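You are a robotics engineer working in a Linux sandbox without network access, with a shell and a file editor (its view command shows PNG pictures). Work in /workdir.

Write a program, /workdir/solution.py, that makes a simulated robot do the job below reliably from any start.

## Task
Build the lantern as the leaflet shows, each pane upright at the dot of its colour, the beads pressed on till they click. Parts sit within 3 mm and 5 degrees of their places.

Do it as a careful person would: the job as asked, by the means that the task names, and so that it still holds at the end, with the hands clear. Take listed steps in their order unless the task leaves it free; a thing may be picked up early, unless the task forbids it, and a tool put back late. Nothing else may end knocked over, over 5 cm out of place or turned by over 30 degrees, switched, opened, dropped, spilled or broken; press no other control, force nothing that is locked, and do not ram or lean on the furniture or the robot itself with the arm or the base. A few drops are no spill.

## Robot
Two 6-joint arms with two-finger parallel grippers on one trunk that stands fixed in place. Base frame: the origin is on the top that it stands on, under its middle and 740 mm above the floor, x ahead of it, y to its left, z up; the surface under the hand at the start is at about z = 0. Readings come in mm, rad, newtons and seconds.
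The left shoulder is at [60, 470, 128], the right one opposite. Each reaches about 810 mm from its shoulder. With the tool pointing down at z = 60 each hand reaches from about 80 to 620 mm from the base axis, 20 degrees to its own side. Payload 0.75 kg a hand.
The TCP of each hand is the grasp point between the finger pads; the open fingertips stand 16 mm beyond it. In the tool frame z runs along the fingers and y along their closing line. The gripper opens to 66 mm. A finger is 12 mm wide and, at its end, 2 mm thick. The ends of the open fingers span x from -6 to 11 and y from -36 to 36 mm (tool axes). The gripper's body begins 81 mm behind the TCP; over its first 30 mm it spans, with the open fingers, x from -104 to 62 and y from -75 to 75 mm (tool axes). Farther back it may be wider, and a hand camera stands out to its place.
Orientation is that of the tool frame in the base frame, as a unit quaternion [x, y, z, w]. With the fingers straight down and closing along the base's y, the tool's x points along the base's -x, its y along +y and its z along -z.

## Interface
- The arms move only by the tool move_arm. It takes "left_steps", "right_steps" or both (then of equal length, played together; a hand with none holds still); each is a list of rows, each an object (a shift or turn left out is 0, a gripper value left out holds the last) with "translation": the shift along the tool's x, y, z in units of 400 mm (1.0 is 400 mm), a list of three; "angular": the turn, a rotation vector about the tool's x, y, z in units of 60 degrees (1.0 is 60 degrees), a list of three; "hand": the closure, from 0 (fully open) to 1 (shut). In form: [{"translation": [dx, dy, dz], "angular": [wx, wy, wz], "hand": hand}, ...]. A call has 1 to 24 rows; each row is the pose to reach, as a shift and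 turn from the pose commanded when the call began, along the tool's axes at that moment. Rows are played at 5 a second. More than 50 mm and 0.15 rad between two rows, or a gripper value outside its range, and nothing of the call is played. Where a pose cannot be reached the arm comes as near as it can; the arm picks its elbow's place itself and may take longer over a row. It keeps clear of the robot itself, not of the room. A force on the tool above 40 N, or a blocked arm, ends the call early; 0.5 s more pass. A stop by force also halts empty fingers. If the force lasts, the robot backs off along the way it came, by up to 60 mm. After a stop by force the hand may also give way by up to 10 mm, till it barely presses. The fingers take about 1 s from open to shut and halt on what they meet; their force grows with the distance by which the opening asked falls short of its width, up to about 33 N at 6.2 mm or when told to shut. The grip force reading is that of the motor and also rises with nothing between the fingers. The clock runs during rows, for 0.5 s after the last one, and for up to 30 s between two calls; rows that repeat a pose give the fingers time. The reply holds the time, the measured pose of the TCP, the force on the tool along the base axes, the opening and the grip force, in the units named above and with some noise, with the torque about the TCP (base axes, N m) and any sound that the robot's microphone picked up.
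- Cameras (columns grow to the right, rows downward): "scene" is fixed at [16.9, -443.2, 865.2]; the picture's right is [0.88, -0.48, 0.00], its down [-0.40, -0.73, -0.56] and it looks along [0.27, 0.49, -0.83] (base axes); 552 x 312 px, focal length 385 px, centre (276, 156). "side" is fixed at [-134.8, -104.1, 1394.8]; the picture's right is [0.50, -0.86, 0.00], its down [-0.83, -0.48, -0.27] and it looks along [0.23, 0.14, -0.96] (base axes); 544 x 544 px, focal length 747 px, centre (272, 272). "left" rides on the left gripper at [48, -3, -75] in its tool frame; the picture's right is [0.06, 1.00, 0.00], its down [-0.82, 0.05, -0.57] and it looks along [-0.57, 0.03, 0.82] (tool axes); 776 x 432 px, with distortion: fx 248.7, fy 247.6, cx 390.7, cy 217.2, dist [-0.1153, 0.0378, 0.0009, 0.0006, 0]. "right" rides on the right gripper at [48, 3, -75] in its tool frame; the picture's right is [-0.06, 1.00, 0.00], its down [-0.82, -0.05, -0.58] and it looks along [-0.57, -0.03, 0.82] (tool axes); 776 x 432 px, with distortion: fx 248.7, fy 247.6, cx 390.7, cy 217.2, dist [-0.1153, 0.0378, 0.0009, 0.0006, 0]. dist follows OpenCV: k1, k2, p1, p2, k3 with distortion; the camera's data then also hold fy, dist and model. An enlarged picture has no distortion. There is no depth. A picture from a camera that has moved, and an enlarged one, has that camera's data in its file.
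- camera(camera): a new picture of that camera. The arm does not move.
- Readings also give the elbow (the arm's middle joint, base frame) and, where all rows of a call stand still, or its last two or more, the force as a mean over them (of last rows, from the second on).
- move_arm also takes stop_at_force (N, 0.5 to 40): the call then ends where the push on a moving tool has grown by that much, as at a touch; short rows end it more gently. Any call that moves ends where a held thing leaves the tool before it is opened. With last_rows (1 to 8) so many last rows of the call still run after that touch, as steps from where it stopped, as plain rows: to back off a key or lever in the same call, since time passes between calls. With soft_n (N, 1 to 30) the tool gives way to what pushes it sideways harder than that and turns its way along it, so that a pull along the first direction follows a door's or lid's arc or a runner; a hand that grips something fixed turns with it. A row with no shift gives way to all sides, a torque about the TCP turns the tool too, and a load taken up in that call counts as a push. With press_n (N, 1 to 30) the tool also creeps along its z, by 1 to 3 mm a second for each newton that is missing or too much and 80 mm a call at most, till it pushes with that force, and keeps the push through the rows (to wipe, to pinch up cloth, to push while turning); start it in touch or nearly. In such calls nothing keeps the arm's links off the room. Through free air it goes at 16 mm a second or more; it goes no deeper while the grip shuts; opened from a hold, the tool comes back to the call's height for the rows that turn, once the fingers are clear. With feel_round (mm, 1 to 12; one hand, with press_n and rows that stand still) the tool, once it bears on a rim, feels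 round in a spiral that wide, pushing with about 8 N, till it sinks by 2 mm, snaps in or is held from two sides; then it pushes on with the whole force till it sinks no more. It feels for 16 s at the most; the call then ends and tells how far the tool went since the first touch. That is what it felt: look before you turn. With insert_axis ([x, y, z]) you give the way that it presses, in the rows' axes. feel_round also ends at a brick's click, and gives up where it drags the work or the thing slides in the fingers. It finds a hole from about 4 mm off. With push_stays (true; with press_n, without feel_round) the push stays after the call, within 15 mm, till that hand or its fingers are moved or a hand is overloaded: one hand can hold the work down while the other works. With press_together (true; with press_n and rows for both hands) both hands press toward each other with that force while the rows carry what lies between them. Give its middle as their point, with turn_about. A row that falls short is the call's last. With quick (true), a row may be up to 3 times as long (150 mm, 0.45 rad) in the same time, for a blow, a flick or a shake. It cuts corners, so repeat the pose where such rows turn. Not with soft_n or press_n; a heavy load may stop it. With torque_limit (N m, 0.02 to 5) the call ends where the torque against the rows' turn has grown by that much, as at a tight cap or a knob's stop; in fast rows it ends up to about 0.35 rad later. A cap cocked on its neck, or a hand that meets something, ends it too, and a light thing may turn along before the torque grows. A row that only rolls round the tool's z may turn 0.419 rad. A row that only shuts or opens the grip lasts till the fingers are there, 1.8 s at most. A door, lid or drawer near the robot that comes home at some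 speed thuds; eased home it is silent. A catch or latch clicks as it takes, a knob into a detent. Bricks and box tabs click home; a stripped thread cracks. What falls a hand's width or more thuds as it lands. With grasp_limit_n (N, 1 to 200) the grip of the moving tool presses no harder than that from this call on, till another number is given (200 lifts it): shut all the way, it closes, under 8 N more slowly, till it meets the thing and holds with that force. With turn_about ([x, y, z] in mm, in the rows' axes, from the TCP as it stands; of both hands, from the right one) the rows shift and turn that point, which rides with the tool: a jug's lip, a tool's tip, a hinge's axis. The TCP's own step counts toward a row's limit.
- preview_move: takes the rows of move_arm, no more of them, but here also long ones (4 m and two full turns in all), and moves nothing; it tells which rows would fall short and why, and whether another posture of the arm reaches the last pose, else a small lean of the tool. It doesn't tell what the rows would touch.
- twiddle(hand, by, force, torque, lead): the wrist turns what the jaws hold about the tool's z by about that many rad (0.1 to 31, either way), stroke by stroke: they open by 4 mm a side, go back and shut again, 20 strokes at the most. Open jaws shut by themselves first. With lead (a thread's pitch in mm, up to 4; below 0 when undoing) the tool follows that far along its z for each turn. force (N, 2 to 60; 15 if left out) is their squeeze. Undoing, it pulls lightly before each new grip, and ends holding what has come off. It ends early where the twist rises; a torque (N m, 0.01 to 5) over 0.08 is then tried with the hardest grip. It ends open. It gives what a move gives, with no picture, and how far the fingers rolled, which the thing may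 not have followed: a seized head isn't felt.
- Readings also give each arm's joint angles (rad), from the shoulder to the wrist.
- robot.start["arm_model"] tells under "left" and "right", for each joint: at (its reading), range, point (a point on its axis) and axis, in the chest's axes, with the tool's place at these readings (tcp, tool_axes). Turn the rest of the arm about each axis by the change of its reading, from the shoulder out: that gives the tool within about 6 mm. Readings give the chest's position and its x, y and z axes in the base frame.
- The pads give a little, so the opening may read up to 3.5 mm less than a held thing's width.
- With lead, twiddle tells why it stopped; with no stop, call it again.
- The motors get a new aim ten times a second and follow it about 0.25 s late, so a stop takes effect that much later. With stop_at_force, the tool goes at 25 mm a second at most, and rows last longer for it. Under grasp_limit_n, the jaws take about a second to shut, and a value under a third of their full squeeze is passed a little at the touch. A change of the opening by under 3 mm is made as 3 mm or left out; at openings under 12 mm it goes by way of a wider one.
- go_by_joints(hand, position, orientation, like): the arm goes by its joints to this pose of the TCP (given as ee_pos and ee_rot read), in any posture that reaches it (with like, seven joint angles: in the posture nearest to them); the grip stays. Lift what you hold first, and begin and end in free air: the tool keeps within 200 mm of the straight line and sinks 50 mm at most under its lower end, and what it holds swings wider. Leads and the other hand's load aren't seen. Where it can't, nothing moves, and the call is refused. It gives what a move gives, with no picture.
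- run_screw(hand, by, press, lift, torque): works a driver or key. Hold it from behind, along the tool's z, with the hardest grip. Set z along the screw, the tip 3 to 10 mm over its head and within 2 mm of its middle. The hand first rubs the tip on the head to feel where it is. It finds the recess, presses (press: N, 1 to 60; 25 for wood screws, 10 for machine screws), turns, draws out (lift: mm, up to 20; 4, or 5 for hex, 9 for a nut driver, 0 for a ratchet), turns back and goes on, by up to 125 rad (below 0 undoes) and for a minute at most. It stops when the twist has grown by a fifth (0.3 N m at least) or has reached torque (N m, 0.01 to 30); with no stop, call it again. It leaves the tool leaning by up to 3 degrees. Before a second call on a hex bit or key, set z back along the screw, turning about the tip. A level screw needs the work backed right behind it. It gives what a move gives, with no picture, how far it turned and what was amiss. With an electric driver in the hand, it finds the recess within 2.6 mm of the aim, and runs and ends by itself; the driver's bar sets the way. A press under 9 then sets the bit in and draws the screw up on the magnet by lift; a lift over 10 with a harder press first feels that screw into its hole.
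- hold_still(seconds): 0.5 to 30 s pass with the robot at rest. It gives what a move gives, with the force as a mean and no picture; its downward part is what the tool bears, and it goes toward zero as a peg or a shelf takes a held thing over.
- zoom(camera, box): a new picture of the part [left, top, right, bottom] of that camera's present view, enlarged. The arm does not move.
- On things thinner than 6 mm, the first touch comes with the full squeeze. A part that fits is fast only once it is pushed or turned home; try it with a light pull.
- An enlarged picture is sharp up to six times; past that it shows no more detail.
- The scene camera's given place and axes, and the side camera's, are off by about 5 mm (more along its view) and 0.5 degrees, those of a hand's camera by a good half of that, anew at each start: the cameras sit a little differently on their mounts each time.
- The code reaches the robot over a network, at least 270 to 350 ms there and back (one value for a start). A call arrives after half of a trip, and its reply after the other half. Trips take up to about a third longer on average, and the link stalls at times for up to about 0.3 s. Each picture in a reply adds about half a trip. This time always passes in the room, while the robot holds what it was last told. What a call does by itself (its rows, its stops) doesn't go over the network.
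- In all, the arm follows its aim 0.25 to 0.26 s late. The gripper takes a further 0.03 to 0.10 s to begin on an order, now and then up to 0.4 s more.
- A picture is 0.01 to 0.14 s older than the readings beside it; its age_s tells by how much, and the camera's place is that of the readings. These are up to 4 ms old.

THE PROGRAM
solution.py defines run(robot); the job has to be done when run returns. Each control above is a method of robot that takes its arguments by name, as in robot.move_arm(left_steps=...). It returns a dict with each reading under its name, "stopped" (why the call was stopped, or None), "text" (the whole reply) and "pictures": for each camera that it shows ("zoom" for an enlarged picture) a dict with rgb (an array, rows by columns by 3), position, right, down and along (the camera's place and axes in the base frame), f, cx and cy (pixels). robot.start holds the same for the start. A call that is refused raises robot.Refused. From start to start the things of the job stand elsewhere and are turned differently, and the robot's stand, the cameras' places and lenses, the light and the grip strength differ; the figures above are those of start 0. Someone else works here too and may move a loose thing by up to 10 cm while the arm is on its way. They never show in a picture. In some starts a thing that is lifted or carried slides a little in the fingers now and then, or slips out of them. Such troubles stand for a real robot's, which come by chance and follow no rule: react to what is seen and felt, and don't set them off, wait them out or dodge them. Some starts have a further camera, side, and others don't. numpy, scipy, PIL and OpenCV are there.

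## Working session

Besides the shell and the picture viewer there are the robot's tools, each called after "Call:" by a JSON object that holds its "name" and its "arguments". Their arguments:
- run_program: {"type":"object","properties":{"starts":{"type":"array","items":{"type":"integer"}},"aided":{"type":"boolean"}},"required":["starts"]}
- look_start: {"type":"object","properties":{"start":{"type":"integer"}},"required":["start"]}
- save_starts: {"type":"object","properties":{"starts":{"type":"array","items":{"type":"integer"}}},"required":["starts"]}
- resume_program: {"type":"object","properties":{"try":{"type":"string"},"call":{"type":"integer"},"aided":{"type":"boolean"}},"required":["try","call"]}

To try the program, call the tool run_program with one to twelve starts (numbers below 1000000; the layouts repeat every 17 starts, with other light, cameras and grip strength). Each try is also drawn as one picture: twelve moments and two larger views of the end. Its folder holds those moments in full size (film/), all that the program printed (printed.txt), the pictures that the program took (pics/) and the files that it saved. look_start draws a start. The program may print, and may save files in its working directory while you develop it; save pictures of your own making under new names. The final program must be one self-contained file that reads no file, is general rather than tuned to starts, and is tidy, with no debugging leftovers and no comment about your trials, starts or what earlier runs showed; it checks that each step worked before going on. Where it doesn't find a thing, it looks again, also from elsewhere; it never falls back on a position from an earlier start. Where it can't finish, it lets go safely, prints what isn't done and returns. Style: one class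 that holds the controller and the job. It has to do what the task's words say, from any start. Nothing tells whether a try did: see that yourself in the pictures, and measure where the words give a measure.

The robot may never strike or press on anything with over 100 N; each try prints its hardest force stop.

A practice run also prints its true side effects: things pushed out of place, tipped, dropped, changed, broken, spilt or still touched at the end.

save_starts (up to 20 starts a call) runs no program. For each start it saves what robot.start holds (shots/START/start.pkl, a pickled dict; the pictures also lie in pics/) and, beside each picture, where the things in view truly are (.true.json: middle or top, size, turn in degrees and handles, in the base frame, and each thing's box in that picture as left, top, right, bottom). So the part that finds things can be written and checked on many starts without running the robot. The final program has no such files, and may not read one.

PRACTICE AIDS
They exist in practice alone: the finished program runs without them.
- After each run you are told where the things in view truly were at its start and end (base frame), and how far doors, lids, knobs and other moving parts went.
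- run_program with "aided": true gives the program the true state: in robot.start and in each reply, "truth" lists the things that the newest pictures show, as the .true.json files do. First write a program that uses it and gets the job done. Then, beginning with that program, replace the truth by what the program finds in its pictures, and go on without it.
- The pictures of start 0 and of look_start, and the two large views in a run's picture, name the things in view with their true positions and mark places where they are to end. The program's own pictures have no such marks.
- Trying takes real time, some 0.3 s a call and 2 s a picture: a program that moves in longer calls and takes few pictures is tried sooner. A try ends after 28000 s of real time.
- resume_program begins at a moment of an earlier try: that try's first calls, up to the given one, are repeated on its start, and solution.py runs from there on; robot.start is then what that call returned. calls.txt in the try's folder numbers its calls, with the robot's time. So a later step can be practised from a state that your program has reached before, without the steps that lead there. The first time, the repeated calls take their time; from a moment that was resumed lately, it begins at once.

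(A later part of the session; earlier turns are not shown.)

```bash
cd /workdir && sed -n 420,871p src/f_job.py
```

```text
            fits[colour, slot] = pane
        choices = [[fits[pair] for pair in zip(colours, slots)] for slots in itertools.permutations(SLOTS, len(colours))]
        self.scene += [pane for pane in max(choices, key=lambda panes: sum(p.likeness for p in panes)) if pane.likeness > 0.12]

    def take_stock(self, views):
        """Finds what stands on the table. Returns whether all parts are there."""
        before, known = self.scene, {}
        self.scene = [t for t in before if t.seated or t is self.base or t.parent in HANDS]
        taken = [t.colour or t.kind for t in self.scene]
        for kind, count in STOCK.items():
            if count > taken.count(kind):
                found = self.find(kind, count - taken.count(kind), views, known)
                if kind == "block" and found:
                    self.find_panes(max(found, key=lambda t: t.likeness), [c for c in PANE_COLOURS if c not in taken], views)
        names = [t.colour or t.kind for t in self.scene]
        return all(names.count(name) >= STOCK.get(name, 1) for name in PANE_COLOURS + ("roof", "post", "light", "bead"))

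    def follow_base(self, views):
        """Finds the base again, with what is on it, wherever it has got to."""
        base, built = self.base, [t for t in self.scene if rides_on(t, self.base)]
        signs = [(weight / (2 if t.kind == "post" else 1), colour, apply(inv(base.local) @ pose_of(t), points))
                 for t in built for weight, colour, points in t.shape.signs if weight > 0 or t.kind in ("base", "roof")]
        places = likely_places(views, SimpleNamespace(signs=signs, symmetry=4, boxes=base.shape.boxes), {}, [])
        before, found = base.local, []
        for base.local in [before] + list(itertools.islice(places, 3)):
            seek(views, base, FLAT * play_of(8, 6), built)
            gain = seek(views, base, FLAT * play_of(3, 2), built)
            refine(views, [(base, FLAT * play_of(3, 2))], built)
            found.append((gain, base.local))
        poses = max(found, key=lambda pair: pair[0])[1] @ turn(Z, np.arange(4) * QUARTER)
        dots = circle(DOT_OUT, DECK, count=4)
        merits = [0.1 * np.trace(inv(before) @ pose)
                  + sum(sample(colour_map(view, colour), project(view, apply(pose, dots[[side]]))[None]).item() / 255
                        for view in views for colour, side in self.dots.items()) for pose in poses]
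        base.local = poses[np.argmax(merits)]

    def look_round(self, wide):
        """Pictures of the whole table."""
        for hand in HANDS:
            self.park(hand)
        return [self.snap("scene")] + [shot for hand in HANDS for shot in self.look_over(hand, wide)]

    def settle_views(self, shots):
        """The views of some pictures. The fixed camera's is the first, and is set right by the base."""
        views = [self.view(shot) for shot in shots]
        seek(views[:1], views[0], play_of(6, 0.5), self.scene, self.base)
        return views

    def look_again(self):
        """Finds everything anew, from other places each time, till no part is missing."""
        shots = []
        for wide in (30, 70, 110):
            shots = self.look_round(wide) + shots[1:7]
            self.follow_base([self.view(shot) for shot in shots[1:]])
            if self.take_stock(self.settle_views(shots)):
                return

    def survey(self):
        """Gets to know the arms and the table."""
        for hand in HANDS:
            self.play(hand, np.linspace(self.angles(hand), self.angles(hand) + (0, 0.3, 0, 0, 0, 0), 8))
        for wide in (0, 60, 120):
            shots = self.look_round(wide)
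            if self.calibrate(shots):
                break
        else:
            raise RuntimeError("the base wasn't seen well enough")
        if not self.take_stock(self.settle_views(shots)):
            self.look_again()
        self.floor = 0.0
        self.table = np.float32([pose_of(t)[:2, 3] for t in self.scene if t.likeness > 0.22] + [arm.root[:2, 3] for arm in self.arms.values()])

    # ------------------------------------------------------------ choosing grips

    def hold_costs(self, hand, thing, pose, grips, rise, gap, wanted=True):
        """What it costs a hand to hold a thing at a pose, for each way round and each grip. It is
        infinite where the hand can't move in along its fingers or carry the thing up by rise."""
        tools = pose @ ways_round(thing.kind)[:, None] @ grips
        angles = arm_angles(self.arms[hand], np.stack([tools, tools @ shift(z=-BACK), shift(z=rise) @ tools]))
        spare = comfort(self.arms[hand], angles).min(axis=0)
        fine = (spare > 0.04) & (np.abs(angles - angles[0]).max(axis=(0, 3)) < 1) & wanted
        costs = np.full(fine.shape, np.inf)
        if fine.any():
            obstacles = self.obstacles(hand, thing, other_arm=False)
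            room = np.min([self.clearance(hand, stage[fine], gap, obstacles) for stage in angles[:2]], axis=0)
            costs[fine] = np.where(room > 2.5, (6 / np.maximum(room, 4)) ** 2 + 0.12 / spare[fine] + np.abs(angles[0, fine, 3]) / 4, np.inf)
        return costs

    def seat_costs(self, hand, thing, seat, grips, wanted=True):
        pose = self.base.local @ seat
        return self.hold_costs(hand, thing, pose, grips, HOVER - pose[2, 3], GRIPS[thing.kind].width + 14, wanted)

    def table_costs(self, hand, thing, pose, grips, wanted=True):
        return self.hold_costs(hand, thing, pose, grips, LIFT, GRIPS[thing.kind].opening, wanted)

    def free_spots(self, thing):
        """Poses on the table with room for a thing, those that suit both arms best first."""
        spots = np.array(list(itertools.product(range(60, 460, 20), range(-300, 301, 20))), float)
        spots = spots[[cv2.pointPolygonTest(cv2.convexHull(self.table), spot, False) >= 0 for spot in spots]]
        cloud = self.obstacles(HANDS[0], thing, other_arm=False)[0][0].data
        room = cKDTree(cloud[cloud[:, 2] < 150, :2]).query(spots)[0] - np.linalg.norm(thing.shape.boxes[0, 1, :2])
        far = np.max([np.linalg.norm(spots - arm.root[:2, 3], axis=1) for arm in self.arms.values()], axis=0)
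        merits = np.where(room > 14, np.minimum(room, 70) - far / 2.5, -np.inf)
        while np.isfinite(merits.max()):
            spot = spots[merits.argmax()]
            merits[np.linalg.norm(spots - spot, axis=1) < 45] = -np.inf
            for angle in (0, 25, -25) if thing.shape.symmetry < 24 else (0,):
                yield shift(*spot) @ turn(Z, angle * DEG)

    def relays(self, hand, thing, grips, costs, ends):
        """Ways to go on by setting a thing down, for either hand to take it anew."""
        new_grips = grip_poses(thing.kind)[0]
        for spot in itertools.islice(self.free_spots(thing), 24):
            put = costs + self.table_costs(hand, thing, spot, grips, np.isfinite(costs)).min(axis=0)
            if np.isfinite(put.min()):
                on = min((self.table_costs(taker, thing, spot, new_grips, np.isfinite(end)) + end).min() for taker, end in ends.items())
                if np.isfinite(on):
                    yield SimpleNamespace(cost=put.min() + on + 6, grip=put.argmin(), spot=spot, taking=None)

    def handovers(self, hand, thing, grips, costs, ends):
        """Ways to go on by passing a pane to the other hand in the air."""
        taker, gap = OTHER[hand], GRIPS["pane"].opening
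        new_grips = (ways_round("pane")[:, None] @ grip_poses("pane")[0]).reshape(-1, 4, 4)
        sums = costs[:, None] + np.tile(ends[taker], 2)
        x, y, z, yaw, roll = (part.ravel() for part in np.meshgrid(
            (180, 260, 340), (-120, 0, 120), (220, 290), np.arange(0, 360, 20) * DEG, np.arange(-40, 41, 20) * DEG))
        spots = shift(x, y, z) @ turn(Z, yaw) @ turn(Y, roll)
        body = link_points(gap)[2]
        tree, bulky = cKDTree(body), body[:, 2] < -40
        for pair in np.argsort(sums, axis=None)[:np.isfinite(sums).sum()]:
            give, take = np.unravel_index(pair, sums.shape)
            apart = tree.query(apply(inv(grips[give]) @ new_grips[take], body))[0]
            if apart.min() < 12 or apart[bulky].min() < 35:
                continue
            angles = {h: arm_angles(self.arms[h], np.stack([spots @ grip, spots @ grip @ shift(z=-BACK)]))
                      for h, grip in ((hand, grips[give]), (taker, new_grips[take]))}
            spare = np.min([np.minimum(comfort(self.arms[h], a), 0.6) - np.abs(a[..., 3]) / 10 for h, a in angles.items()], axis=(0, 1))
            for i in np.argsort(-spare)[:min(4, np.sum(spare > 0.05))]:
                room = min(self.clearance(h, a[:, i], gap, self.obstacles(h, thing, other_arm=False)).min() for h, a in angles.items())
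                if room > ROOM:
                    yield SimpleNamespace(cost=sums[give, take] + 0.3 / spare[i] + 20 / apart.min() + 6, grip=give, spot=spots[i], taking=new_grips[take])
                    break

    def way_on(self, hand, thing, grips, costs, seat):
        """Which of these grips, at these costs so far, gets a thing to its seat best. The answer
        holds the spot where the thing changes grip on its way, if it must."""
        direct = costs + self.seat_costs(hand, thing, seat, grips, np.isfinite(costs)).min(axis=0)
        ways = [SimpleNamespace(cost=direct.min(), grip=direct.argmin(), spot=None)]
        if direct.min() > 12 and np.isfinite(costs.min()):
            new_grips, extras = grip_poses(thing.kind)
            ends = {taker: extras + self.seat_costs(taker, thing, seat, new_grips).min(axis=0) for taker in HANDS}
            ways += itertools.islice((self.handovers if thing.kind == "pane" else self.relays)(hand, thing, grips, costs, ends), 4)
        return min(ways, key=lambda way: way.cost)

    def choose(self, things, seat):
        """The thing, the hand and the grip to begin with."""
        grips, extras = grip_poses(things[0].kind)
        ends = {hand: self.seat_costs(hand, things[0], seat, grips).min(axis=0) for hand in HANDS}
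        starts = [(thing, hand, extras + self.table_costs(hand, thing, pose_of(thing), grips)) for thing in things for hand in HANDS]
        starts.sort(key=lambda start: min((start[2] + ends[start[1]]).min(), start[2].min() + 12))
        for thing, hand, costs in starts:
            way = self.way_on(hand, thing, grips, costs.min(axis=0), seat)
            if np.isfinite(way.cost):
                return thing, hand, ways_round(thing.kind)[costs[:, way.grip].argmin()] @ grips[way.grip]
        raise RuntimeError(f"no hand can bring a {things[0].kind} to its place")

    def seats(self):
        """What goes where on the base, in the leaflet's order."""
        rods = np.array(CORNERS) * PITCH
        steps = [("light", None, shift(z=DECK))] + [("post", None, shift(*rod, DECK)) for rod in rods]
        steps += [("pane", colour, turn(Z, self.dots[colour] * QUARTER) @ shift(PITCH, 0, DECK) @ turn(Z, QUARTER)) for colour in PANE_COLOURS]
        return steps + [("roof", None, shift(z=POST_TOP))] + [("bead", None, shift(*rod, ROOF_TOP)) for rod in rods]

    # ------------------------------------------------------------ taking and setting down

    def go_to(self, hand, pose, gap=None):
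        self.travel(hand, arm_angles(self.arms[hand], pose), gap)

    def holds(self, hand, thing):
        return -4.5 < self.gap(hand) - GRIPS[thing.kind].width < 3 and self.gap(hand) > 0.6

    def close_on(self, hand, thing, grip):
        """Moves in along the fingers and shuts them on a thing."""
        pose = pose_of(thing, self.tools())
        self.settle(hand, pose @ grip @ shift(z=-28), np.eye(3) / 2.5, tries=2)
        self.settle(hand, pose @ grip, np.eye(3) / 1.2, tries=4)
        self.set_gap(hand, 0)
        if not self.holds(hand, thing):
            self.set_gap(hand, GRIPS[thing.kind].opening)
            self.slide(hand, pose @ grip @ shift(z=-BACK))
            raise RuntimeError(f"the fingers missed the {thing.kind}")
        thing.parent, thing.local = hand, inv(self.tool(hand)) @ pose
        thing.local[1, 3] = 0.0

    def take(self, hand, thing, grip):
        """Picks a thing up from the table or the block."""
        self.park(OTHER[hand])
        self.set_gap(hand, GRIPS[thing.kind].opening)
        self.go_to(hand, pose_of(thing) @ grip @ shift(z=-BACK))
        stand = thing.parent or thing
        play = np.array([3, 3, thing.kind != "bead", 0, 0, 5 * DEG * (stand.shape.symmetry < 24)])
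        views = [self.look(hand, np.vstack([corners(stand), corners(thing)]) + self.rng.normal(0, 8, (16, 3)))]
        if not self.locate(stand, views, play):
            raise RuntimeError(f"the {thing.kind} isn't where it was")
        self.close_on(hand, thing, grip)
        self.slide(hand, shift(z=LIFT) @ self.tool(hand))

    def let_go(self, hand, parent):
        """Opens the fingers a little and draws them back. The load then rides on parent."""
        thing, tool = self.load(hand), self.tool(hand)
        thing.local = (inv(pose_of(parent)) if parent else np.eye(4)) @ tool @ thing.local
        thing.parent = parent
        self.set_gap(hand, GRIPS[thing.kind].width + 14)
        self.slide(hand, tool @ shift(z=-BACK))

    def watch(self, hand, points, along=None):
        """Views of what a hand holds and of these points: from its own camera, and from the other
        hand's in two directions. That one then stays, looking along a line if one is given."""
        watcher = OTHER[hand]
        shown = np.vstack([points, corners(self.load(hand), self.tools())])
        angles, sights, share = self.viewpoints(watcher, shown, (20, 30, 42), (260, 340, 430, 520), (-60, -30, 0, 30, 60))
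        far = np.linalg.norm(tool_pose(self.arms[watcher], angles)[:, :3, 3] - shown.mean(axis=0), axis=1)
        merits, level = 2 * share - far / 1500, unit(sights[:, :2])
        crossing = np.abs(level[:, None, 0] * level[:, 1] - level[:, None, 1] * level[:, 0])
        extras = (merits + 1.2 * crossing).max(axis=1, initial=0) if along is None else 1.5 * np.minimum(np.abs(level @ along[:2]), 0.93)
        last = self.best_free(watcher, angles, merits + extras)
        self.go_best(watcher, angles, merits + 1.2 * crossing[last])
        views = [self.look(watcher, shown)]
        self.travel(watcher, angles[last])
        return views + [self.look(watcher, shown), self.look(hand, shown)]

    def measure(self, thing, views, searches=()):
        """Fits a held thing and the base to the views, after searches of these widths. Returns
        whether both were found."""
        in_hand, on_table = np.array([2.5, 1, 2.5, 1.5 * DEG, 3 * DEG, 1.5 * DEG]), FLAT * play_of(2, 1.5)
        before = [(t, t.local) for t in self.scene]
        for width in searches:
            seek(views, self.base, on_table * width, self.scene)
            seek(views, thing, in_hand * width, self.scene)
        firm = 0.25 if searches else 0.05
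        unknowns = [(thing, in_hand * firm), (self.base, on_table * firm)] + [(view, VIEW_PLAY * 2 * firm) for view in views]
        unknowns += [(post, np.eye(6)[5] * 0.5 * DEG) for post in self.scene if post.seated and post.kind == "post"]
        shares = refine(views, unknowns, self.scene, (8, 4, 2))
        built = np.array([shares.get(id(t), (0, 0)) for t in self.scene if rides_on(t, self.base)])
        if shares.get(id(thing), (0, 0))[0] > LEAST[thing.kind] and built[:, 0] @ built[:, 1] > 0.45 * built[:, 1].sum():
            return True
        for other, other.local in before:
            pass
        return False

    def mouth(self, seat, thing):
        """Points round the place where a part enters its seat."""
        return apply(self.base.local @ seat, oblong(*thing.shape.boxes[0, 1, :2], ENTRY[thing.kind] + 2))

    def line_up(self, hand, seat):
        """Brings a hand's load over its seat and measures both. Returns the seat, turned as suits."""
        thing = self.load(hand)
        grip = inv(thing.local)
        seat = seat @ ways_round(thing.kind)[self.seat_costs(hand, thing, seat, grip[None])[:, 0].argmin()]
        hover = shift(z=HOVER - seat[2, 3]) @ self.base.local @ seat @ grip
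        if not span(arm_angles(self.arms[hand], hover), self.angles(hand)) < 30:
            self.park(OTHER[hand])
            self.go_to(hand, hover)
        marks = apply(self.base.local, np.vstack([oblong(PITCH, PITCH, ROD_TIP), oblong(50, 50, DECK)]))
        along = (self.base.local @ seat)[:3, 0] if thing.kind == "pane" else None
        views = self.watch(hand, np.vstack([marks] + 2 * [self.mouth(seat, thing)]), along)
        if not (self.measure(thing, views, (1, 0.3)) or self.measure(thing, views, (3, 1, 0.3))):
            raise RuntimeError(f"the {thing.kind} or the base isn't where it should be")
        return seat

    def groove_line(self, seat):
        """How a pane's seat is off its place for the way that its posts have turned on their rods."""
        posts = [t.local for t in self.scene if t.seated and t.kind == "post"]
        offsets = []
        for side in (-1, 1):
            post = min(posts, key=lambda pose: np.linalg.norm(pose[:3, 3] - apply(seat, (side * PITCH, 0, 0))))
            offsets.append(-side * 9.7 * np.clip(post[1, 0], -0.07, 0.07))
        return shift(y=np.mean(offsets)) @ turn(Z, (offsets[1] - offsets[0]) / 65)

    def over(self, hand, seat, height):
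        """The tool's pose that puts its load so high above a seat."""
        thing = self.load(hand)
        seat = seat @ self.groove_line(seat) if thing.kind == "pane" else seat
        return shift(z=height) @ self.base.local @ seat @ inv(thing.local)

    def height(self, hand, seat):
        """How high a hand's load is above a seat."""
        return self.tool(hand)[2, 3] - self.over(hand, seat, 0)[2, 3]

    def look_close(self, hand, seat):
        """Measures a hand's load and its seat anew, from where the cameras are."""
        thing = self.load(hand)
        mouth = self.mouth(seat, thing)
        shown = np.vstack([mouth + skin([box(16, 16, -25, 30)], 99)[:, None]]).reshape(-1, 3)
        whole = np.vstack([corners(self.base), corners(thing, self.tools())])
        return self.measure(thing, [self.look(OTHER[hand], shown), self.look(hand, whole)])

    def make_up(self, hand, pose):
        """Makes up, in later moves, for most of what the tool is short of a pose."""
        self.drives[hand].lead += 0.8 * np.clip(arm_angles(self.arms[hand], pose) - self.angles(hand), -0.02, 0.02)

    def come_down(self, hand, seat, heights):
        """Lowers a load through these heights above its seat. It first swings a little aside, so
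        that the joints come the same way each time and what they miss by can be made up."""
        top = heights[0]
        path = arm_angles(self.arms[hand], np.array([self.over(hand, seat, h) for h in (top, top + 1, top + 1, *heights, heights[-1])]))
        path[1:3] += (0.005, 0, 0, 0.005, 0, 0.008)
        if not self.play(hand, path):
            raise RuntimeError(f"the {hand} arm was stopped over the base")

    def enter(self, hand, seat):
        """Gets a load started into its seat, by light touches. Returns whether it is."""
        entry = ENTRY[self.load(hand).kind]
        self.slide(hand, self.over(hand, seat, entry + 10), 4)
        self.come_down(hand, seat, entry + np.arange(10, 4, -2))
        self.make_up(hand, self.over(hand, seat, entry + 6))
        for count in range(6):
            if not self.look_close(hand, seat):
                return False
            aim = seat @ shift(*self.rng.normal(0, 0.8, 2) * (count > 1))
            self.come_down(hand, aim, entry + np.arange(7, -10, -2))
            self.note(hand, seat)
            if self.height(hand, seat) < entry - min(4, 0.45 * entry):
                return self.look_close(hand, seat) and self.height(hand, seat) < entry - min(3, 0.4 * entry)
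            missed = self.over(hand, aim, self.height(hand, aim))
            self.make_up(hand, missed)
            self.slide(hand, self.over(hand, aim, entry + 6), 3)
        return False

    def lower(self, hand, seat):
        """Lowers a load that has entered down to its seat. Returns whether it got there."""
        aim = self.height(hand, seat)
        while self.height(hand, seat) > 1.2:
            if self.height(hand, seat) > aim + 8:
                return self.height(hand, seat) < 2.5
            aim = max(aim - 18, min(aim, 2) - 3)
            if not self.slide(hand, self.over(hand, seat, aim), 3):
                return False
            self.note(hand, seat)
        return True

    def press(self, hand, pose, most):
        """Pushes down past a pose till something clicks or the force is at its most."""
        clicks = self.clicks
        for depth in range(4, 32, 3):
            going = self.slide(hand, shift(z=-depth) @ pose, 2)
            self.log("press", depth, (self.tool(hand) - pose)[:3, 3], self.reply[hand + "_wrist_force"], self.gap(hand))
            if not going or self.clicks > clicks or self.reply[hand + "_wrist_force"][2] > most or self.tool(hand)[2, 3] < pose[2, 3] - 3:
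                break
        self.slide(hand, shift(z=self.tool(hand)[2, 3] - pose[2, 3]) @ pose, 4)

    def press_top(self, hand, bead):
        """Presses a bead that sits on its rod with the shut fingers."""
        pose = self.tool(hand)
        tips = apply(pose, np.array([(-6, 0, 16), (7, 0, 16)]))
        pose = shift(*apply(pose_of(bead), (0, 0, 18)) - tips[tips[:, 2].argmin()]) @ pose
        self.set_gap(hand, 0)
        self.settle(hand, shift(z=14) @ pose, np.eye(3) / 1.5, tries=3)
        self.press(hand, pose, 34)
        self.slide(hand, shift(z=35) @ pose)

    def insert(self, hand, seat):
        """Puts a hand's load into its seat and lets go. Returns whether it got there."""
        thing, clicks = self.load(hand), self.clicks
        if not (self.enter(hand, seat) and (thing.kind == "bead" or self.lower(hand, seat))):
            self.slide(hand, self.over(hand, seat, HOVER - seat[2, 3]), 4)
            return False
        if thing.kind == "bead" and self.clicks == clicks:
            self.press(hand, self.over(hand, seat, 0), 20)
        self.let_go(hand, self.base)
        thing.local, thing.seated = shift(*seat[:3, 3]) if thing.kind == "post" else seat, True
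        if thing.kind == "bead" and self.clicks == clicks:
            self.press_top(hand, thing)
        self.locate(thing, [self.look(OTHER[hand], np.vstack([corners(thing), corners(self.base)]))], play_of(1, 1))
        thing.local = shift(*seat[:3, 3]) if thing.kind == "post" else seat
        return True

    def set_down(self, hand, spot):
        """Stands a hand's load on the table."""
        thing = self.load(hand)
        grip = inv(thing.local)
        spot = spot @ ways_round(thing.kind)[self.table_costs(hand, thing, spot, grip[None])[:, 0].argmin()]
        self.park(OTHER[hand])
        self.go_to(hand, shift(z=LIFT) @ spot @ grip)
        self.slide(hand, shift(z=-2) @ spot @ grip, 4)
        self.let_go(hand, None)
        thing.local = shift(*thing.local[:2, 3]) @ turn(Z, np.arctan2(*thing.local[1::-1, 0]))

    def hand_over(self, hand, spot, taking):
        """Passes a hand's load to the other one."""
        thing, taker = self.load(hand), OTHER[hand]
        self.park(taker)
        self.go_to(hand, spot @ inv(thing.local))
        views = self.watch(hand, np.zeros((0, 3)))
        if not self.locate(thing, views, play_of(2.5, 2.5)):
            raise RuntimeError(f"the {thing.kind} isn't seen in the hand")
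        self.set_gap(taker, GRIPS[thing.kind].opening)
        self.go_to(taker, pose_of(thing, self.tools()) @ taking @ shift(z=-BACK))
        self.locate(thing, [self.look(taker, corners(thing, self.tools()))], play_of(1, 0.5))
        self.close_on(taker, thing, taking)
        self.set_gap(hand, GRIPS[thing.kind].opening)
        self.slide(hand, self.tool(hand) @ shift(z=-BACK))

    def advance(self, kind, colour, seat):
        """Takes a part one stage nearer to its seat. Returns whether it is there."""
        hand = next((hand for hand in HANDS if self.load(hand)), None)
        if hand is None:
            things = [t for t in self.scene if t.kind == kind and t.colour == colour and not t.seated]
            things.sort(key=lambda t: -t.likeness)
            things = things[:STOCK.get(kind, 1) - sum(t.seated and t.kind == kind and t.colour == colour for t in self.scene)]
            if not things:
                raise RuntimeError(f"a {kind} is missing")
            thing, hand, grip = self.choose(things, seat)
            self.take(hand, thing, grip)
        thing = self.load(hand)
        way = self.way_on(hand, thing, inv(thing.local)[None], np.zeros(1), seat)
        if way.spot is None:
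            return self.insert(hand, self.line_up(hand, seat))
        if way.taking is None:
            self.set_down(hand, way.spot)
        else:
            self.hand_over(hand, way.spot, way.taking)
        return False

    def recover(self):
        """After trouble: forgets what has left the fingers, and looks where everything is."""
        for hand in HANDS:
            if self.load(hand) and not self.holds(hand, self.load(hand)):
                self.scene = [t for t in self.scene if t.parent != hand]
        self.look_again()

    def fit(self, kind, colour, seat):
        """Gets one part into its seat."""
        for _ in range(8):
            try:
                if self.advance(kind, colour, seat):
                    return
            except (RuntimeError, self.robot.Refused) as trouble:
                print(f"Looking again: {trouble}.")
                self.recover()
        raise RuntimeError(f"the {kind} can't be fitted")

    def build(self):
        self.survey()
        for step in self.seats():
            self.fit(*step)
        for hand in HANDS:
            self.park(hand)


def run(robot):
    Lantern(robot).build()
```

Call:
{"name": "run_program", "arguments": {"starts": [0,1,2,5,7,9]}}

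```text
start 0: the program crashed; ended at 725 s after 324 calls; force stops 0; side effects: lantern post2 is still touched; picture: runs/021_start0/film.png
truly, at the start (base frame, mm): lantern base middle [320.0, 52.0, 62.0], turned 156.0 degrees; battery tea light middle [261.0, 355.0, 18.0], turned 102.0 degrees; grooved post middle [165.0, 96.0, 45.0], turned -75.0 degrees; grooved post middle [85.0, 229.0, 45.0], turned 174.0 degrees; grooved post middle [268.0, 280.0, 45.0], turned 59.0 degrees; grooved post middle [344.0, 208.0, 45.0], turned -125.0 degrees; lantern pane middle [238.0, -161.0, 51.0], turned -5.0 degrees; lantern pane middle [228.0, -263.0, 51.0], turned -5.0 degrees; lantern pane middle [242.0, -114.0, 51.0], turned -5.0 degrees; lantern pane middle [233.0, -214.0, 51.0], turned -5.0 degrees; lantern roof middle [357.0, 515.0, 21.0], turned 36.0 degrees; cap bead middle [140.0, 6.0, 9.0], turned -158.0 degrees; cap bead middle [86.0, -159.0, 9.0], turned -105.0 degrees; cap bead middle [124.0, -33.0, 9.0], turned -102.0 degrees; cap bead middle [193.0, -39.0, 9.0], turned -4.0 degrees; slotted block middle [235.0, -187.0, 11.0], turned -95.0 degrees
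truly, at the end (base frame, mm): lantern base middle [317.0, 52.0, 62.0], turned 154.0 degrees; battery tea light middle [317.0, 52.0, 38.0], turned 18.0 degrees; grooved post middle [165.0, 96.0, 45.0], turned -75.0 degrees; grooved post middle [336.0, -3.0, 187.0], turned -26.0 degrees; grooved post middle [262.0, 32.0, 65.0], turned 64.0 degrees; grooved post middle [298.0, 108.0, 65.0], turned -26.0 degrees; lantern pane middle [238.0, -161.0, 51.0], turned -5.0 degrees; lantern pane middle [228.0, -263.0, 51.0], turned -5.0 degrees; lantern pane middle [242.0, -114.0, 51.0], turned -5.0 degrees; lantern pane middle [233.0, -214.0, 51.0], turned -5.0 degrees; lantern roof middle [357.0, 515.0, 21.0], turned 36.0 degrees; cap bead middle [140.0, 6.0, 9.0], turned -158.0 degrees; cap bead middle [86.0, -159.0, 9.0], turned -105.0 degrees; cap bead middle [124.0, -33.0, 9.0], turned -102.0 degrees; cap bead middle [193.0, -39.0, 9.0], turned -4.0 degrees; slotted block middle [235.0, -187.0, 11.0], turned -95.0 degrees
Traceback (most recent call last):
  File "solution.py", line 4, in run
    Wr.make(M)(robot).build()
    ~~~~~~~~~~~~~~~~~~~~~~~^^
  File "/workdir/src/f_job.py", line 865, in build
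    self.fit(*step)
    ~~~~~~~~^^^^^^^
  File "/workdir/dev/wrap.py", line 40, in g
    try: r=f(s,*a,**k)
           ~^^^^^^^^^^
  File "/workdir/src/f_job.py", line 860, in fit
    raise RuntimeError(f"the {kind} can't be fitted")
RuntimeError: the post can't be fitted

start 1: the program crashed; ended at 706 s after 326 calls; force stops 0; side effects: lantern post2 is still touched; picture: runs/021_start1/film.png
truly, at the start (base frame, mm): lantern base middle [370.0, -48.0, 62.0], turned 165.0 degrees; battery tea light middle [104.0, 27.0, 18.0], turned 174.0 degrees; grooved post middle [157.0, -27.0, 45.0], turned 104.0 degrees; grooved post middle [331.0, 222.0, 45.0], turned 179.0 degrees; grooved post middle [99.0, 82.0, 45.0], turned 111.0 degrees; grooved post middle [225.0, 111.0, 45.0], turned -28.0 degrees; lantern pane middle [368.0, -238.0, 51.0], turned -23.0 degrees; lantern pane middle [328.0, -333.0, 51.0], turned -23.0 degrees; lantern pane middle [386.0, -194.0, 51.0], turned -23.0 degrees; lantern pane middle [347.0, -287.0, 51.0], turned -23.0 degrees; lantern roof middle [535.0, 275.0, 21.0], turned 175.0 degrees; cap bead middle [54.0, -143.0, 9.0], turned 136.0 degrees; cap bead middle [129.0, -117.0, 9.0], turned -74.0 degrees; cap bead middle [266.0, -127.0, 9.0], turned 50.0 degrees; cap bead middle [161.0, -252.0, 9.0], turned 68.0 degrees; slotted block middle [358.0, -262.0, 11.0], turned -113.0 degrees
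truly, at the end (base frame, mm): lantern base middle [371.0, -46.0, 62.0], turned 167.0 degrees; battery tea light middle [371.0, -46.0, 38.0], turned 71.0 degrees; grooved post middle [401.0, -97.0, 65.0], turned -13.0 degrees; grooved post middle [420.0, -13.0, 190.0], turned -103.0 degrees; grooved post middle [320.0, -77.0, 65.0], turned 77.0 degrees; grooved post middle [339.0, 5.0, 65.0], turned -13.0 degrees; lantern pane middle [368.0, -238.0, 51.0], turned -23.0 degrees; lantern pane middle [328.0, -333.0, 51.0], turned -23.0 degrees; lantern pane middle [386.0, -194.0, 51.0], turned -23.0 degrees; lantern pane middle [347.0, -287.0, 51.0], turned -23.0 degrees; lantern roof middle [535.0, 275.0, 21.0], turned 175.0 degrees; cap bead middle [54.0, -143.0, 9.0], turned 136.0 degrees; cap bead middle [129.0, -117.0, 9.0], turned -74.0 degrees; cap bead middle [266.0, -127.0, 9.0], turned 50.0 degrees; cap bead middle [161.0, -252.0, 9.0], turned 68.0 degrees; leaflet middle [610.0, -69.0, 133.0], turned -84.0 degrees
Traceback (most recent call last):
  File "solution.py", line 4, in run
    Wr.make(M)(robot).build()
    ~~~~~~~~~~~~~~~~~~~~~~~^^
  File "/workdir/src/f_job.py", line 865, in build
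    self.fit(*step)
    ~~~~~~~~^^^^^^^
  File "/workdir/dev/wrap.py", line 40, in g
    try: r=f(s,*a,**k)
           ~^^^^^^^^^^
  File "/workdir/src/f_job.py", line 860, in fit
    raise RuntimeError(f"the {kind} can't be fitted")
RuntimeError: the post can't be fitted

start 2: the program crashed; ended at 558 s after 252 calls; force stops 0; side effects: lantern light is still touched; picture: runs/021_start2/film.png
truly, at the start (base frame, mm): lantern base middle [346.0, 185.0, 62.0], turned -177.0 degrees; battery tea light middle [455.0, 366.0, 18.0], turned 64.0 degrees; grooved post middle [258.0, 88.0, 45.0], turned 135.0 degrees; grooved post middle [504.0, 421.0, 45.0], turned 97.0 degrees; grooved post middle [241.0, 28.0, 45.0], turned 179.0 degrees; grooved post middle [495.0, 485.0, 45.0], turned 166.0 degrees; lantern pane middle [380.0, -91.0, 51.0], turned -6.0 degrees; lantern pane middle [369.0, -193.0, 51.0], turned -6.0 degrees; lantern pane middle [385.0, -44.0, 51.0], turned -6.0 degrees; lantern pane middle [374.0, -144.0, 51.0], turned -6.0 degrees; lantern roof middle [323.0, 397.0, 21.0], turned -68.0 degrees; cap bead middle [288.0, -113.0, 9.0], turned 63.0 degrees; cap bead middle [86.0, 43.0, 9.0], turned -101.0 degrees; cap bead middle [284.0, 32.0, 9.0], turned 15.0 degrees; cap bead middle [232.0, -54.0, 9.0], turned -145.0 degrees; slotted block middle [377.0, -117.0, 11.0], turned -96.0 degrees
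truly, at the end (base frame, mm): lantern base middle [357.0, 182.0, 62.0], turned 174.0 degrees; battery tea light middle [351.0, 187.0, 144.0], turned 98.0 degrees; grooved post middle [258.0, 88.0, 45.0], turned 135.0 degrees; grooved post middle [504.0, 421.0, 45.0], turned 97.0 degrees; grooved post middle [241.0, 28.0, 45.0], turned 179.0 degrees; grooved post middle [495.0, 485.0, 45.0], turned 166.0 degrees; lantern pane middle [380.0, -91.0, 51.0], turned -6.0 degrees; lantern pane middle [369.0, -193.0, 51.0], turned -6.0 degrees; lantern pane middle [385.0, -44.0, 51.0], turned -6.0 degrees; lantern pane middle [374.0, -144.0, 51.0], turned -6.0 degrees; lantern roof middle [323.0, 397.0, 21.0], turned -68.0 degrees; cap bead middle [288.0, -113.0, 9.0], turned 63.0 degrees; cap bead middle [86.0, 43.0, 9.0], turned -101.0 degrees; cap bead middle [284.0, 32.0, 9.0], turned 15.0 degrees; cap bead middle [232.0, -54.0, 9.0], turned -145.0 degrees; slotted block middle [377.0, -117.0, 11.0], turned -96.0 degrees
Traceback (most recent call last):
  File "solution.py", line 4, in run
    Wr.make(M)(robot).build()
    ~~~~~~~~~~~~~~~~~~~~~~~^^
  File "/workdir/src/f_job.py", line 865, in build
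    self.fit(*step)
    ~~~~~~~~^^^^^^^
  File "/workdir/dev/wrap.py", line 40, in g
    try: r=f(s,*a,**k)
           ~^^^^^^^^^^
  File "/workdir/src/f_job.py", line 860, in fit
    raise RuntimeError(f"the {kind} can't be fitted")
RuntimeError: the light can't be fitted

start 5: the program crashed; ended at 1159 s after 528 calls; force stops 0; side effects: lantern red is still touched; picture: runs/021_start5/film.png
truly, at the start (base frame, mm): lantern base middle [155.0, 49.0, 62.0], turned -164.0 degrees; battery tea light middle [408.0, 200.0, 18.0], turned 138.0 degrees; grooved post middle [312.0, 66.0, 45.0], turned 156.0 degrees; grooved post middle [296.0, 121.0, 45.0], turned -109.0 degrees; grooved post middle [261.0, 194.0, 45.0], turned -92.0 degrees; grooved post middle [421.0, 74.0, 45.0], turned -3.0 degrees; lantern pane middle [455.0, -85.0, 51.0], turned -27.0 degrees; lantern pane middle [409.0, -177.0, 51.0], turned -27.0 degrees; lantern pane middle [477.0, -43.0, 51.0], turned -27.0 degrees; lantern pane middle [432.0, -132.0, 51.0], turned -27.0 degrees; lantern roof middle [405.0, 443.0, 21.0], turned -52.0 degrees; cap bead middle [140.0, -75.0, 9.0], turned -54.0 degrees; cap bead middle [114.0, -131.0, 9.0], turned 110.0 degrees; cap bead middle [309.0, -83.0, 9.0], turned 178.0 degrees; cap bead middle [154.0, -136.0, 9.0], turned 165.0 degrees; slotted block middle [443.0, -108.0, 11.0], turned -117.0 degrees
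truly, at the end (base frame, mm): lantern base middle [155.0, 49.0, 62.0], turned -164.0 degrees; battery tea light middle [154.0, 49.0, 38.0], turned -56.0 degrees; grooved post middle [103.0, 78.0, 65.0], turned 17.0 degrees; grooved post middle [127.0, -3.0, 65.0], turned 107.0 degrees; grooved post middle [207.0, 21.0, 65.0], turned -164.0 degrees; grooved post middle [183.0, 101.0, 65.0], turned -166.0 degrees; lantern pane middle [167.0, 9.0, 65.0], turned -163.0 degrees; lantern pane middle [195.0, 61.0, 65.0], turned -73.0 degrees; lantern pane middle [477.0, -42.0, 51.0], turned -27.0 degrees; lantern pane middle [142.0, 90.0, 183.0], turned 16.0 degrees; lantern roof middle [405.0, 443.0, 21.0], turned -52.0 degrees; cap bead middle [140.0, -75.0, 9.0], turned -54.0 degrees; cap bead middle [114.0, -131.0, 9.0], turned 110.0 degrees; cap bead middle [309.0, -83.0, 9.0], turned 178.0 degrees; cap bead middle [154.0, -136.0, 9.0], turned 165.0 degrees; slotted block middle [443.0, -109.0, 11.0], turned -117.0 degrees
Traceback (most recent call last):
  File "solution.py", line 4, in run
    Wr.make(M)(robot).build()
    ~~~~~~~~~~~~~~~~~~~~~~~^^
  File "/workdir/src/f_job.py", line 865, in build
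    self.fit(*step)
    ~~~~~~~~^^^^^^^
  File "/workdir/dev/wrap.py", line 40, in g
    try: r=f(s,*a,**k)
           ~^^^^^^^^^^
  File "/workdir/src/f_job.py", line 860, in fit
    raise RuntimeError(f"the {kind} can't be fitted")
RuntimeError: the pane can't be fitted

start 7: the program crashed; ended at 914 s after 435 calls; force stops 0; side effects: none; picture: runs/021_start7/film.png
truly, at the start (base frame, mm): lantern base middle [430.0, -70.0, 62.0], turned -73.0 degrees; battery tea light middle [341.0, 47.0, 18.0], turned -163.0 degrees; grooved post middle [388.0, 145.0, 45.0], turned -32.0 degrees; grooved post middle [329.0, 158.0, 45.0], turned 116.0 degrees; grooved post middle [159.0, 100.0, 45.0], turned 22.0 degrees; grooved post middle [280.0, -164.0, 45.0], turned 88.0 degrees; lantern pane middle [361.0, -327.0, 51.0], turned 25.0 degrees; lantern pane middle [404.0, -421.0, 51.0], turned 25.0 degrees; lantern pane middle [341.0, -285.0, 51.0], turned 25.0 degrees; lantern pane middle [383.0, -375.0, 51.0], turned 25.0 degrees; lantern roof middle [190.0, 326.0, 21.0], turned 175.0 degrees; cap bead middle [94.0, -170.0, 9.0], turned 82.0 degrees; cap bead middle [212.0, -267.0, 9.0], turned 81.0 degrees; cap bead middle [234.0, -216.0, 9.0], turned 101.0 degrees; cap bead middle [102.0, -306.0, 9.0], turned -115.0 degrees; slotted block middle [372.0, -351.0, 11.0], turned -65.0 degrees
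truly, at the end (base frame, mm): lantern base middle [430.0, -71.0, 62.0], turned -72.0 degrees; battery tea light middle [430.0, -72.0, 38.0], turned -98.0 degrees; grooved post middle [483.0, -98.0, 65.0], turned 17.0 degrees; grooved post middle [403.0, -124.0, 65.0], turned -162.0 degrees; grooved post middle [457.0, -18.0, 65.0], turned -159.0 degrees; grooved post middle [377.0, -44.0, 65.0], turned -72.0 degrees; lantern pane middle [471.0, -58.0, 65.0], turned -72.0 degrees; lantern pane middle [418.0, -31.0, 65.0], turned -162.0 degrees; lantern pane middle [442.0, -111.0, 65.0], turned -162.0 degrees; lantern pane middle [390.0, -84.0, 65.0], turned 107.0 degrees; lantern roof middle [190.0, 326.0, 21.0], turned 175.0 degrees; cap bead middle [94.0, -170.0, 9.0], turned 82.0 degrees; cap bead middle [212.0, -267.0, 9.0], turned 81.0 degrees; cap bead middle [234.0, -216.0, 9.0], turned 101.0 degrees; cap bead middle [102.0, -306.0, 9.0], turned -115.0 degrees; slotted block middle [371.0, -350.0, 11.0], turned -65.0 degrees
0, in g
    try: r=f(s,*a,**k)
           ~^^^^^^^^^^
  File "/workdir/src/f_job.py", line 624, in take
    self.close_on(hand, thing, grip)
    ~~~~~~~~~~~~~^^^^^^^^^^^^^^^^^^^
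  File "/workdir/dev/wrap.py", line 40, in g
    try: r=f(s,*a,**k)
           ~^^^^^^^^^^
  File "/workdir/src/f_job.py", line 610, in close_on
    raise RuntimeError(f"the fingers missed the {thing.kind}")
RuntimeError: the fingers missed the roof

During handling of the above exception, another exception occurred:

Traceback (most recent call last):
  File "solution.py", line 4, in run
    Wr.make(M)(robot).build()
    ~~~~~~~~~~~~~~~~~~~~~~~^^
  File "/workdir/src/f_job.py", line 865, in build
    self.fit(*step)
    ~~~~~~~~^^^^^^^
  File "/workdir/dev/wrap.py", line 40, in g
    try: r=f(s,*a,**k)
           ~^^^^^^^^^^
  File "/workdir/src/f_job.py", line 859, in fit
    self.recover()
    ~~~~~~~~~~~~^^
  File "/workdir/dev/wrap.py", line 40, in g
    try: r=f(s,*a,**k)
           ~^^^^^^^^^^
  File "/workdir/src/f_job.py", line 849, in recover
    self.look_again()
    ~~~~~~~~~~~~~~~^^
  File "/workdir/src/f_job.py", line 472, in look_again
    shots = self.look_round(wide) + shots[1:7]
            ~~~~~~~~~~~~~~~^^^^^^
  File "/workdir/src/f_job.py", line 459, in look_round
    self.park(hand)
    ~~~~~~~~~^^^^^^
  File "/workdir/src/f_job.py", line 174, in park
    self.travel(hand, goal)
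    ~~~~~~~~~~~^^^^^^^^^^^^
  File "/workdir/dev/wrap.py", line 40, in g
    try: r=f(s,*a,**k)
           ~^^^^^^^^^^
  File "/workdir/src/f_job.py", line 164, in travel
    if not self.play(hand, drive.goal + parts * (stop - drive.goal), gap):
           ~~~~~~~~~^^^^^^^^^^^^^^^^^^^^^^^^^^^^^^^^^^^^^^^^^^^^^^^^^^^^^
  File "/workdir/src/f_job.py", line 118, in play
    self.reply = self.robot.move_arm(**{hand + "_steps": rows}, **options)
                 ~~~~~~~~~~~~~~~~~~~^^^^^^^^^^^^^^^^^^^^^^^^^^^^^^^^^^^^^^
  File "/workdir/dev/wrap.py", line 11, in f
    try: r=getattr(s.r,name)(**k)
           ~~~~~~~~~~~~~~~~~^^^^^
Refused: row 1 steps farther than a row can; nothing moved

start 9: the program ran to its end; ended at 1820 s after 878 calls; force stops 0; side effects: none; picture: runs/021_start9/film.png
truly, at the start (base frame, mm): lantern base middle [297.0, -87.0, 62.0], turned 96.0 degrees; battery tea light middle [68.0, 86.0, 18.0], turned -156.0 degrees; grooved post middle [436.0, 385.0, 45.0], turned 32.0 degrees; grooved post middle [300.0, 257.0, 45.0], turned 160.0 degrees; grooved post middle [262.0, 106.0, 45.0], turned -78.0 degrees; grooved post middle [89.0, -117.0, 45.0], turned 175.0 degrees; lantern pane middle [331.0, -297.0, 51.0], turned 5.0 degrees; lantern pane middle [341.0, -400.0, 51.0], turned 5.0 degrees; lantern pane middle [327.0, -250.0, 51.0], turned 5.0 degrees; lantern pane middle [336.0, -350.0, 51.0], turned 5.0 degrees; lantern roof middle [159.0, 302.0, 21.0], turned 76.0 degrees; cap bead middle [45.0, -82.0, 9.0], turned -149.0 degrees; cap bead middle [45.0, -185.0, 9.0], turned 73.0 degrees; cap bead middle [245.0, -203.0, 9.0], turned 111.0 degrees; cap bead middle [111.0, -273.0, 9.0], turned -9.0 degrees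; slotted block middle [334.0, -323.0, 11.0], turned -85.0 degrees
truly, at the end (base frame, mm): lantern base middle [300.0, -95.0, 62.0], turned 91.0 degrees; battery tea light middle [300.0, -95.0, 38.0], turned 85.0 degrees; grooved post middle [343.0, -137.0, 65.0], turned -89.0 degrees; grooved post middle [259.0, -138.0, 65.0], turned -89.0 degrees; grooved post middle [341.0, -53.0, 65.0], turned -89.0 degrees; grooved post middle [257.0, -54.0, 65.0], turned 1.0 degrees; lantern pane middle [258.0, -96.0, 65.0], turned -89.0 degrees; lantern pane middle [301.0, -138.0, 65.0], turned -179.0 degrees; lantern pane middle [299.0, -53.0, 65.0], turned -179.0 degrees; lantern pane middle [342.0, -94.0, 65.0], turned -89.0 degrees; lantern roof middle [300.0, -96.0, 131.0], turned 1.0 degrees; cap bead middle [259.0, -138.0, 125.0], turned -117.0 degrees; cap bead middle [341.0, -52.0, 125.0], turned 53.0 degrees; cap bead middle [343.0, -136.0, 125.0], turned -155.0 degrees; cap bead middle [257.0, -54.0, 125.0], turned -111.0 degrees; slotted block middle [333.0, -328.0, 11.0], turned -85.0 degrees
Looking again: the right arm didn't get where it was sent.
```

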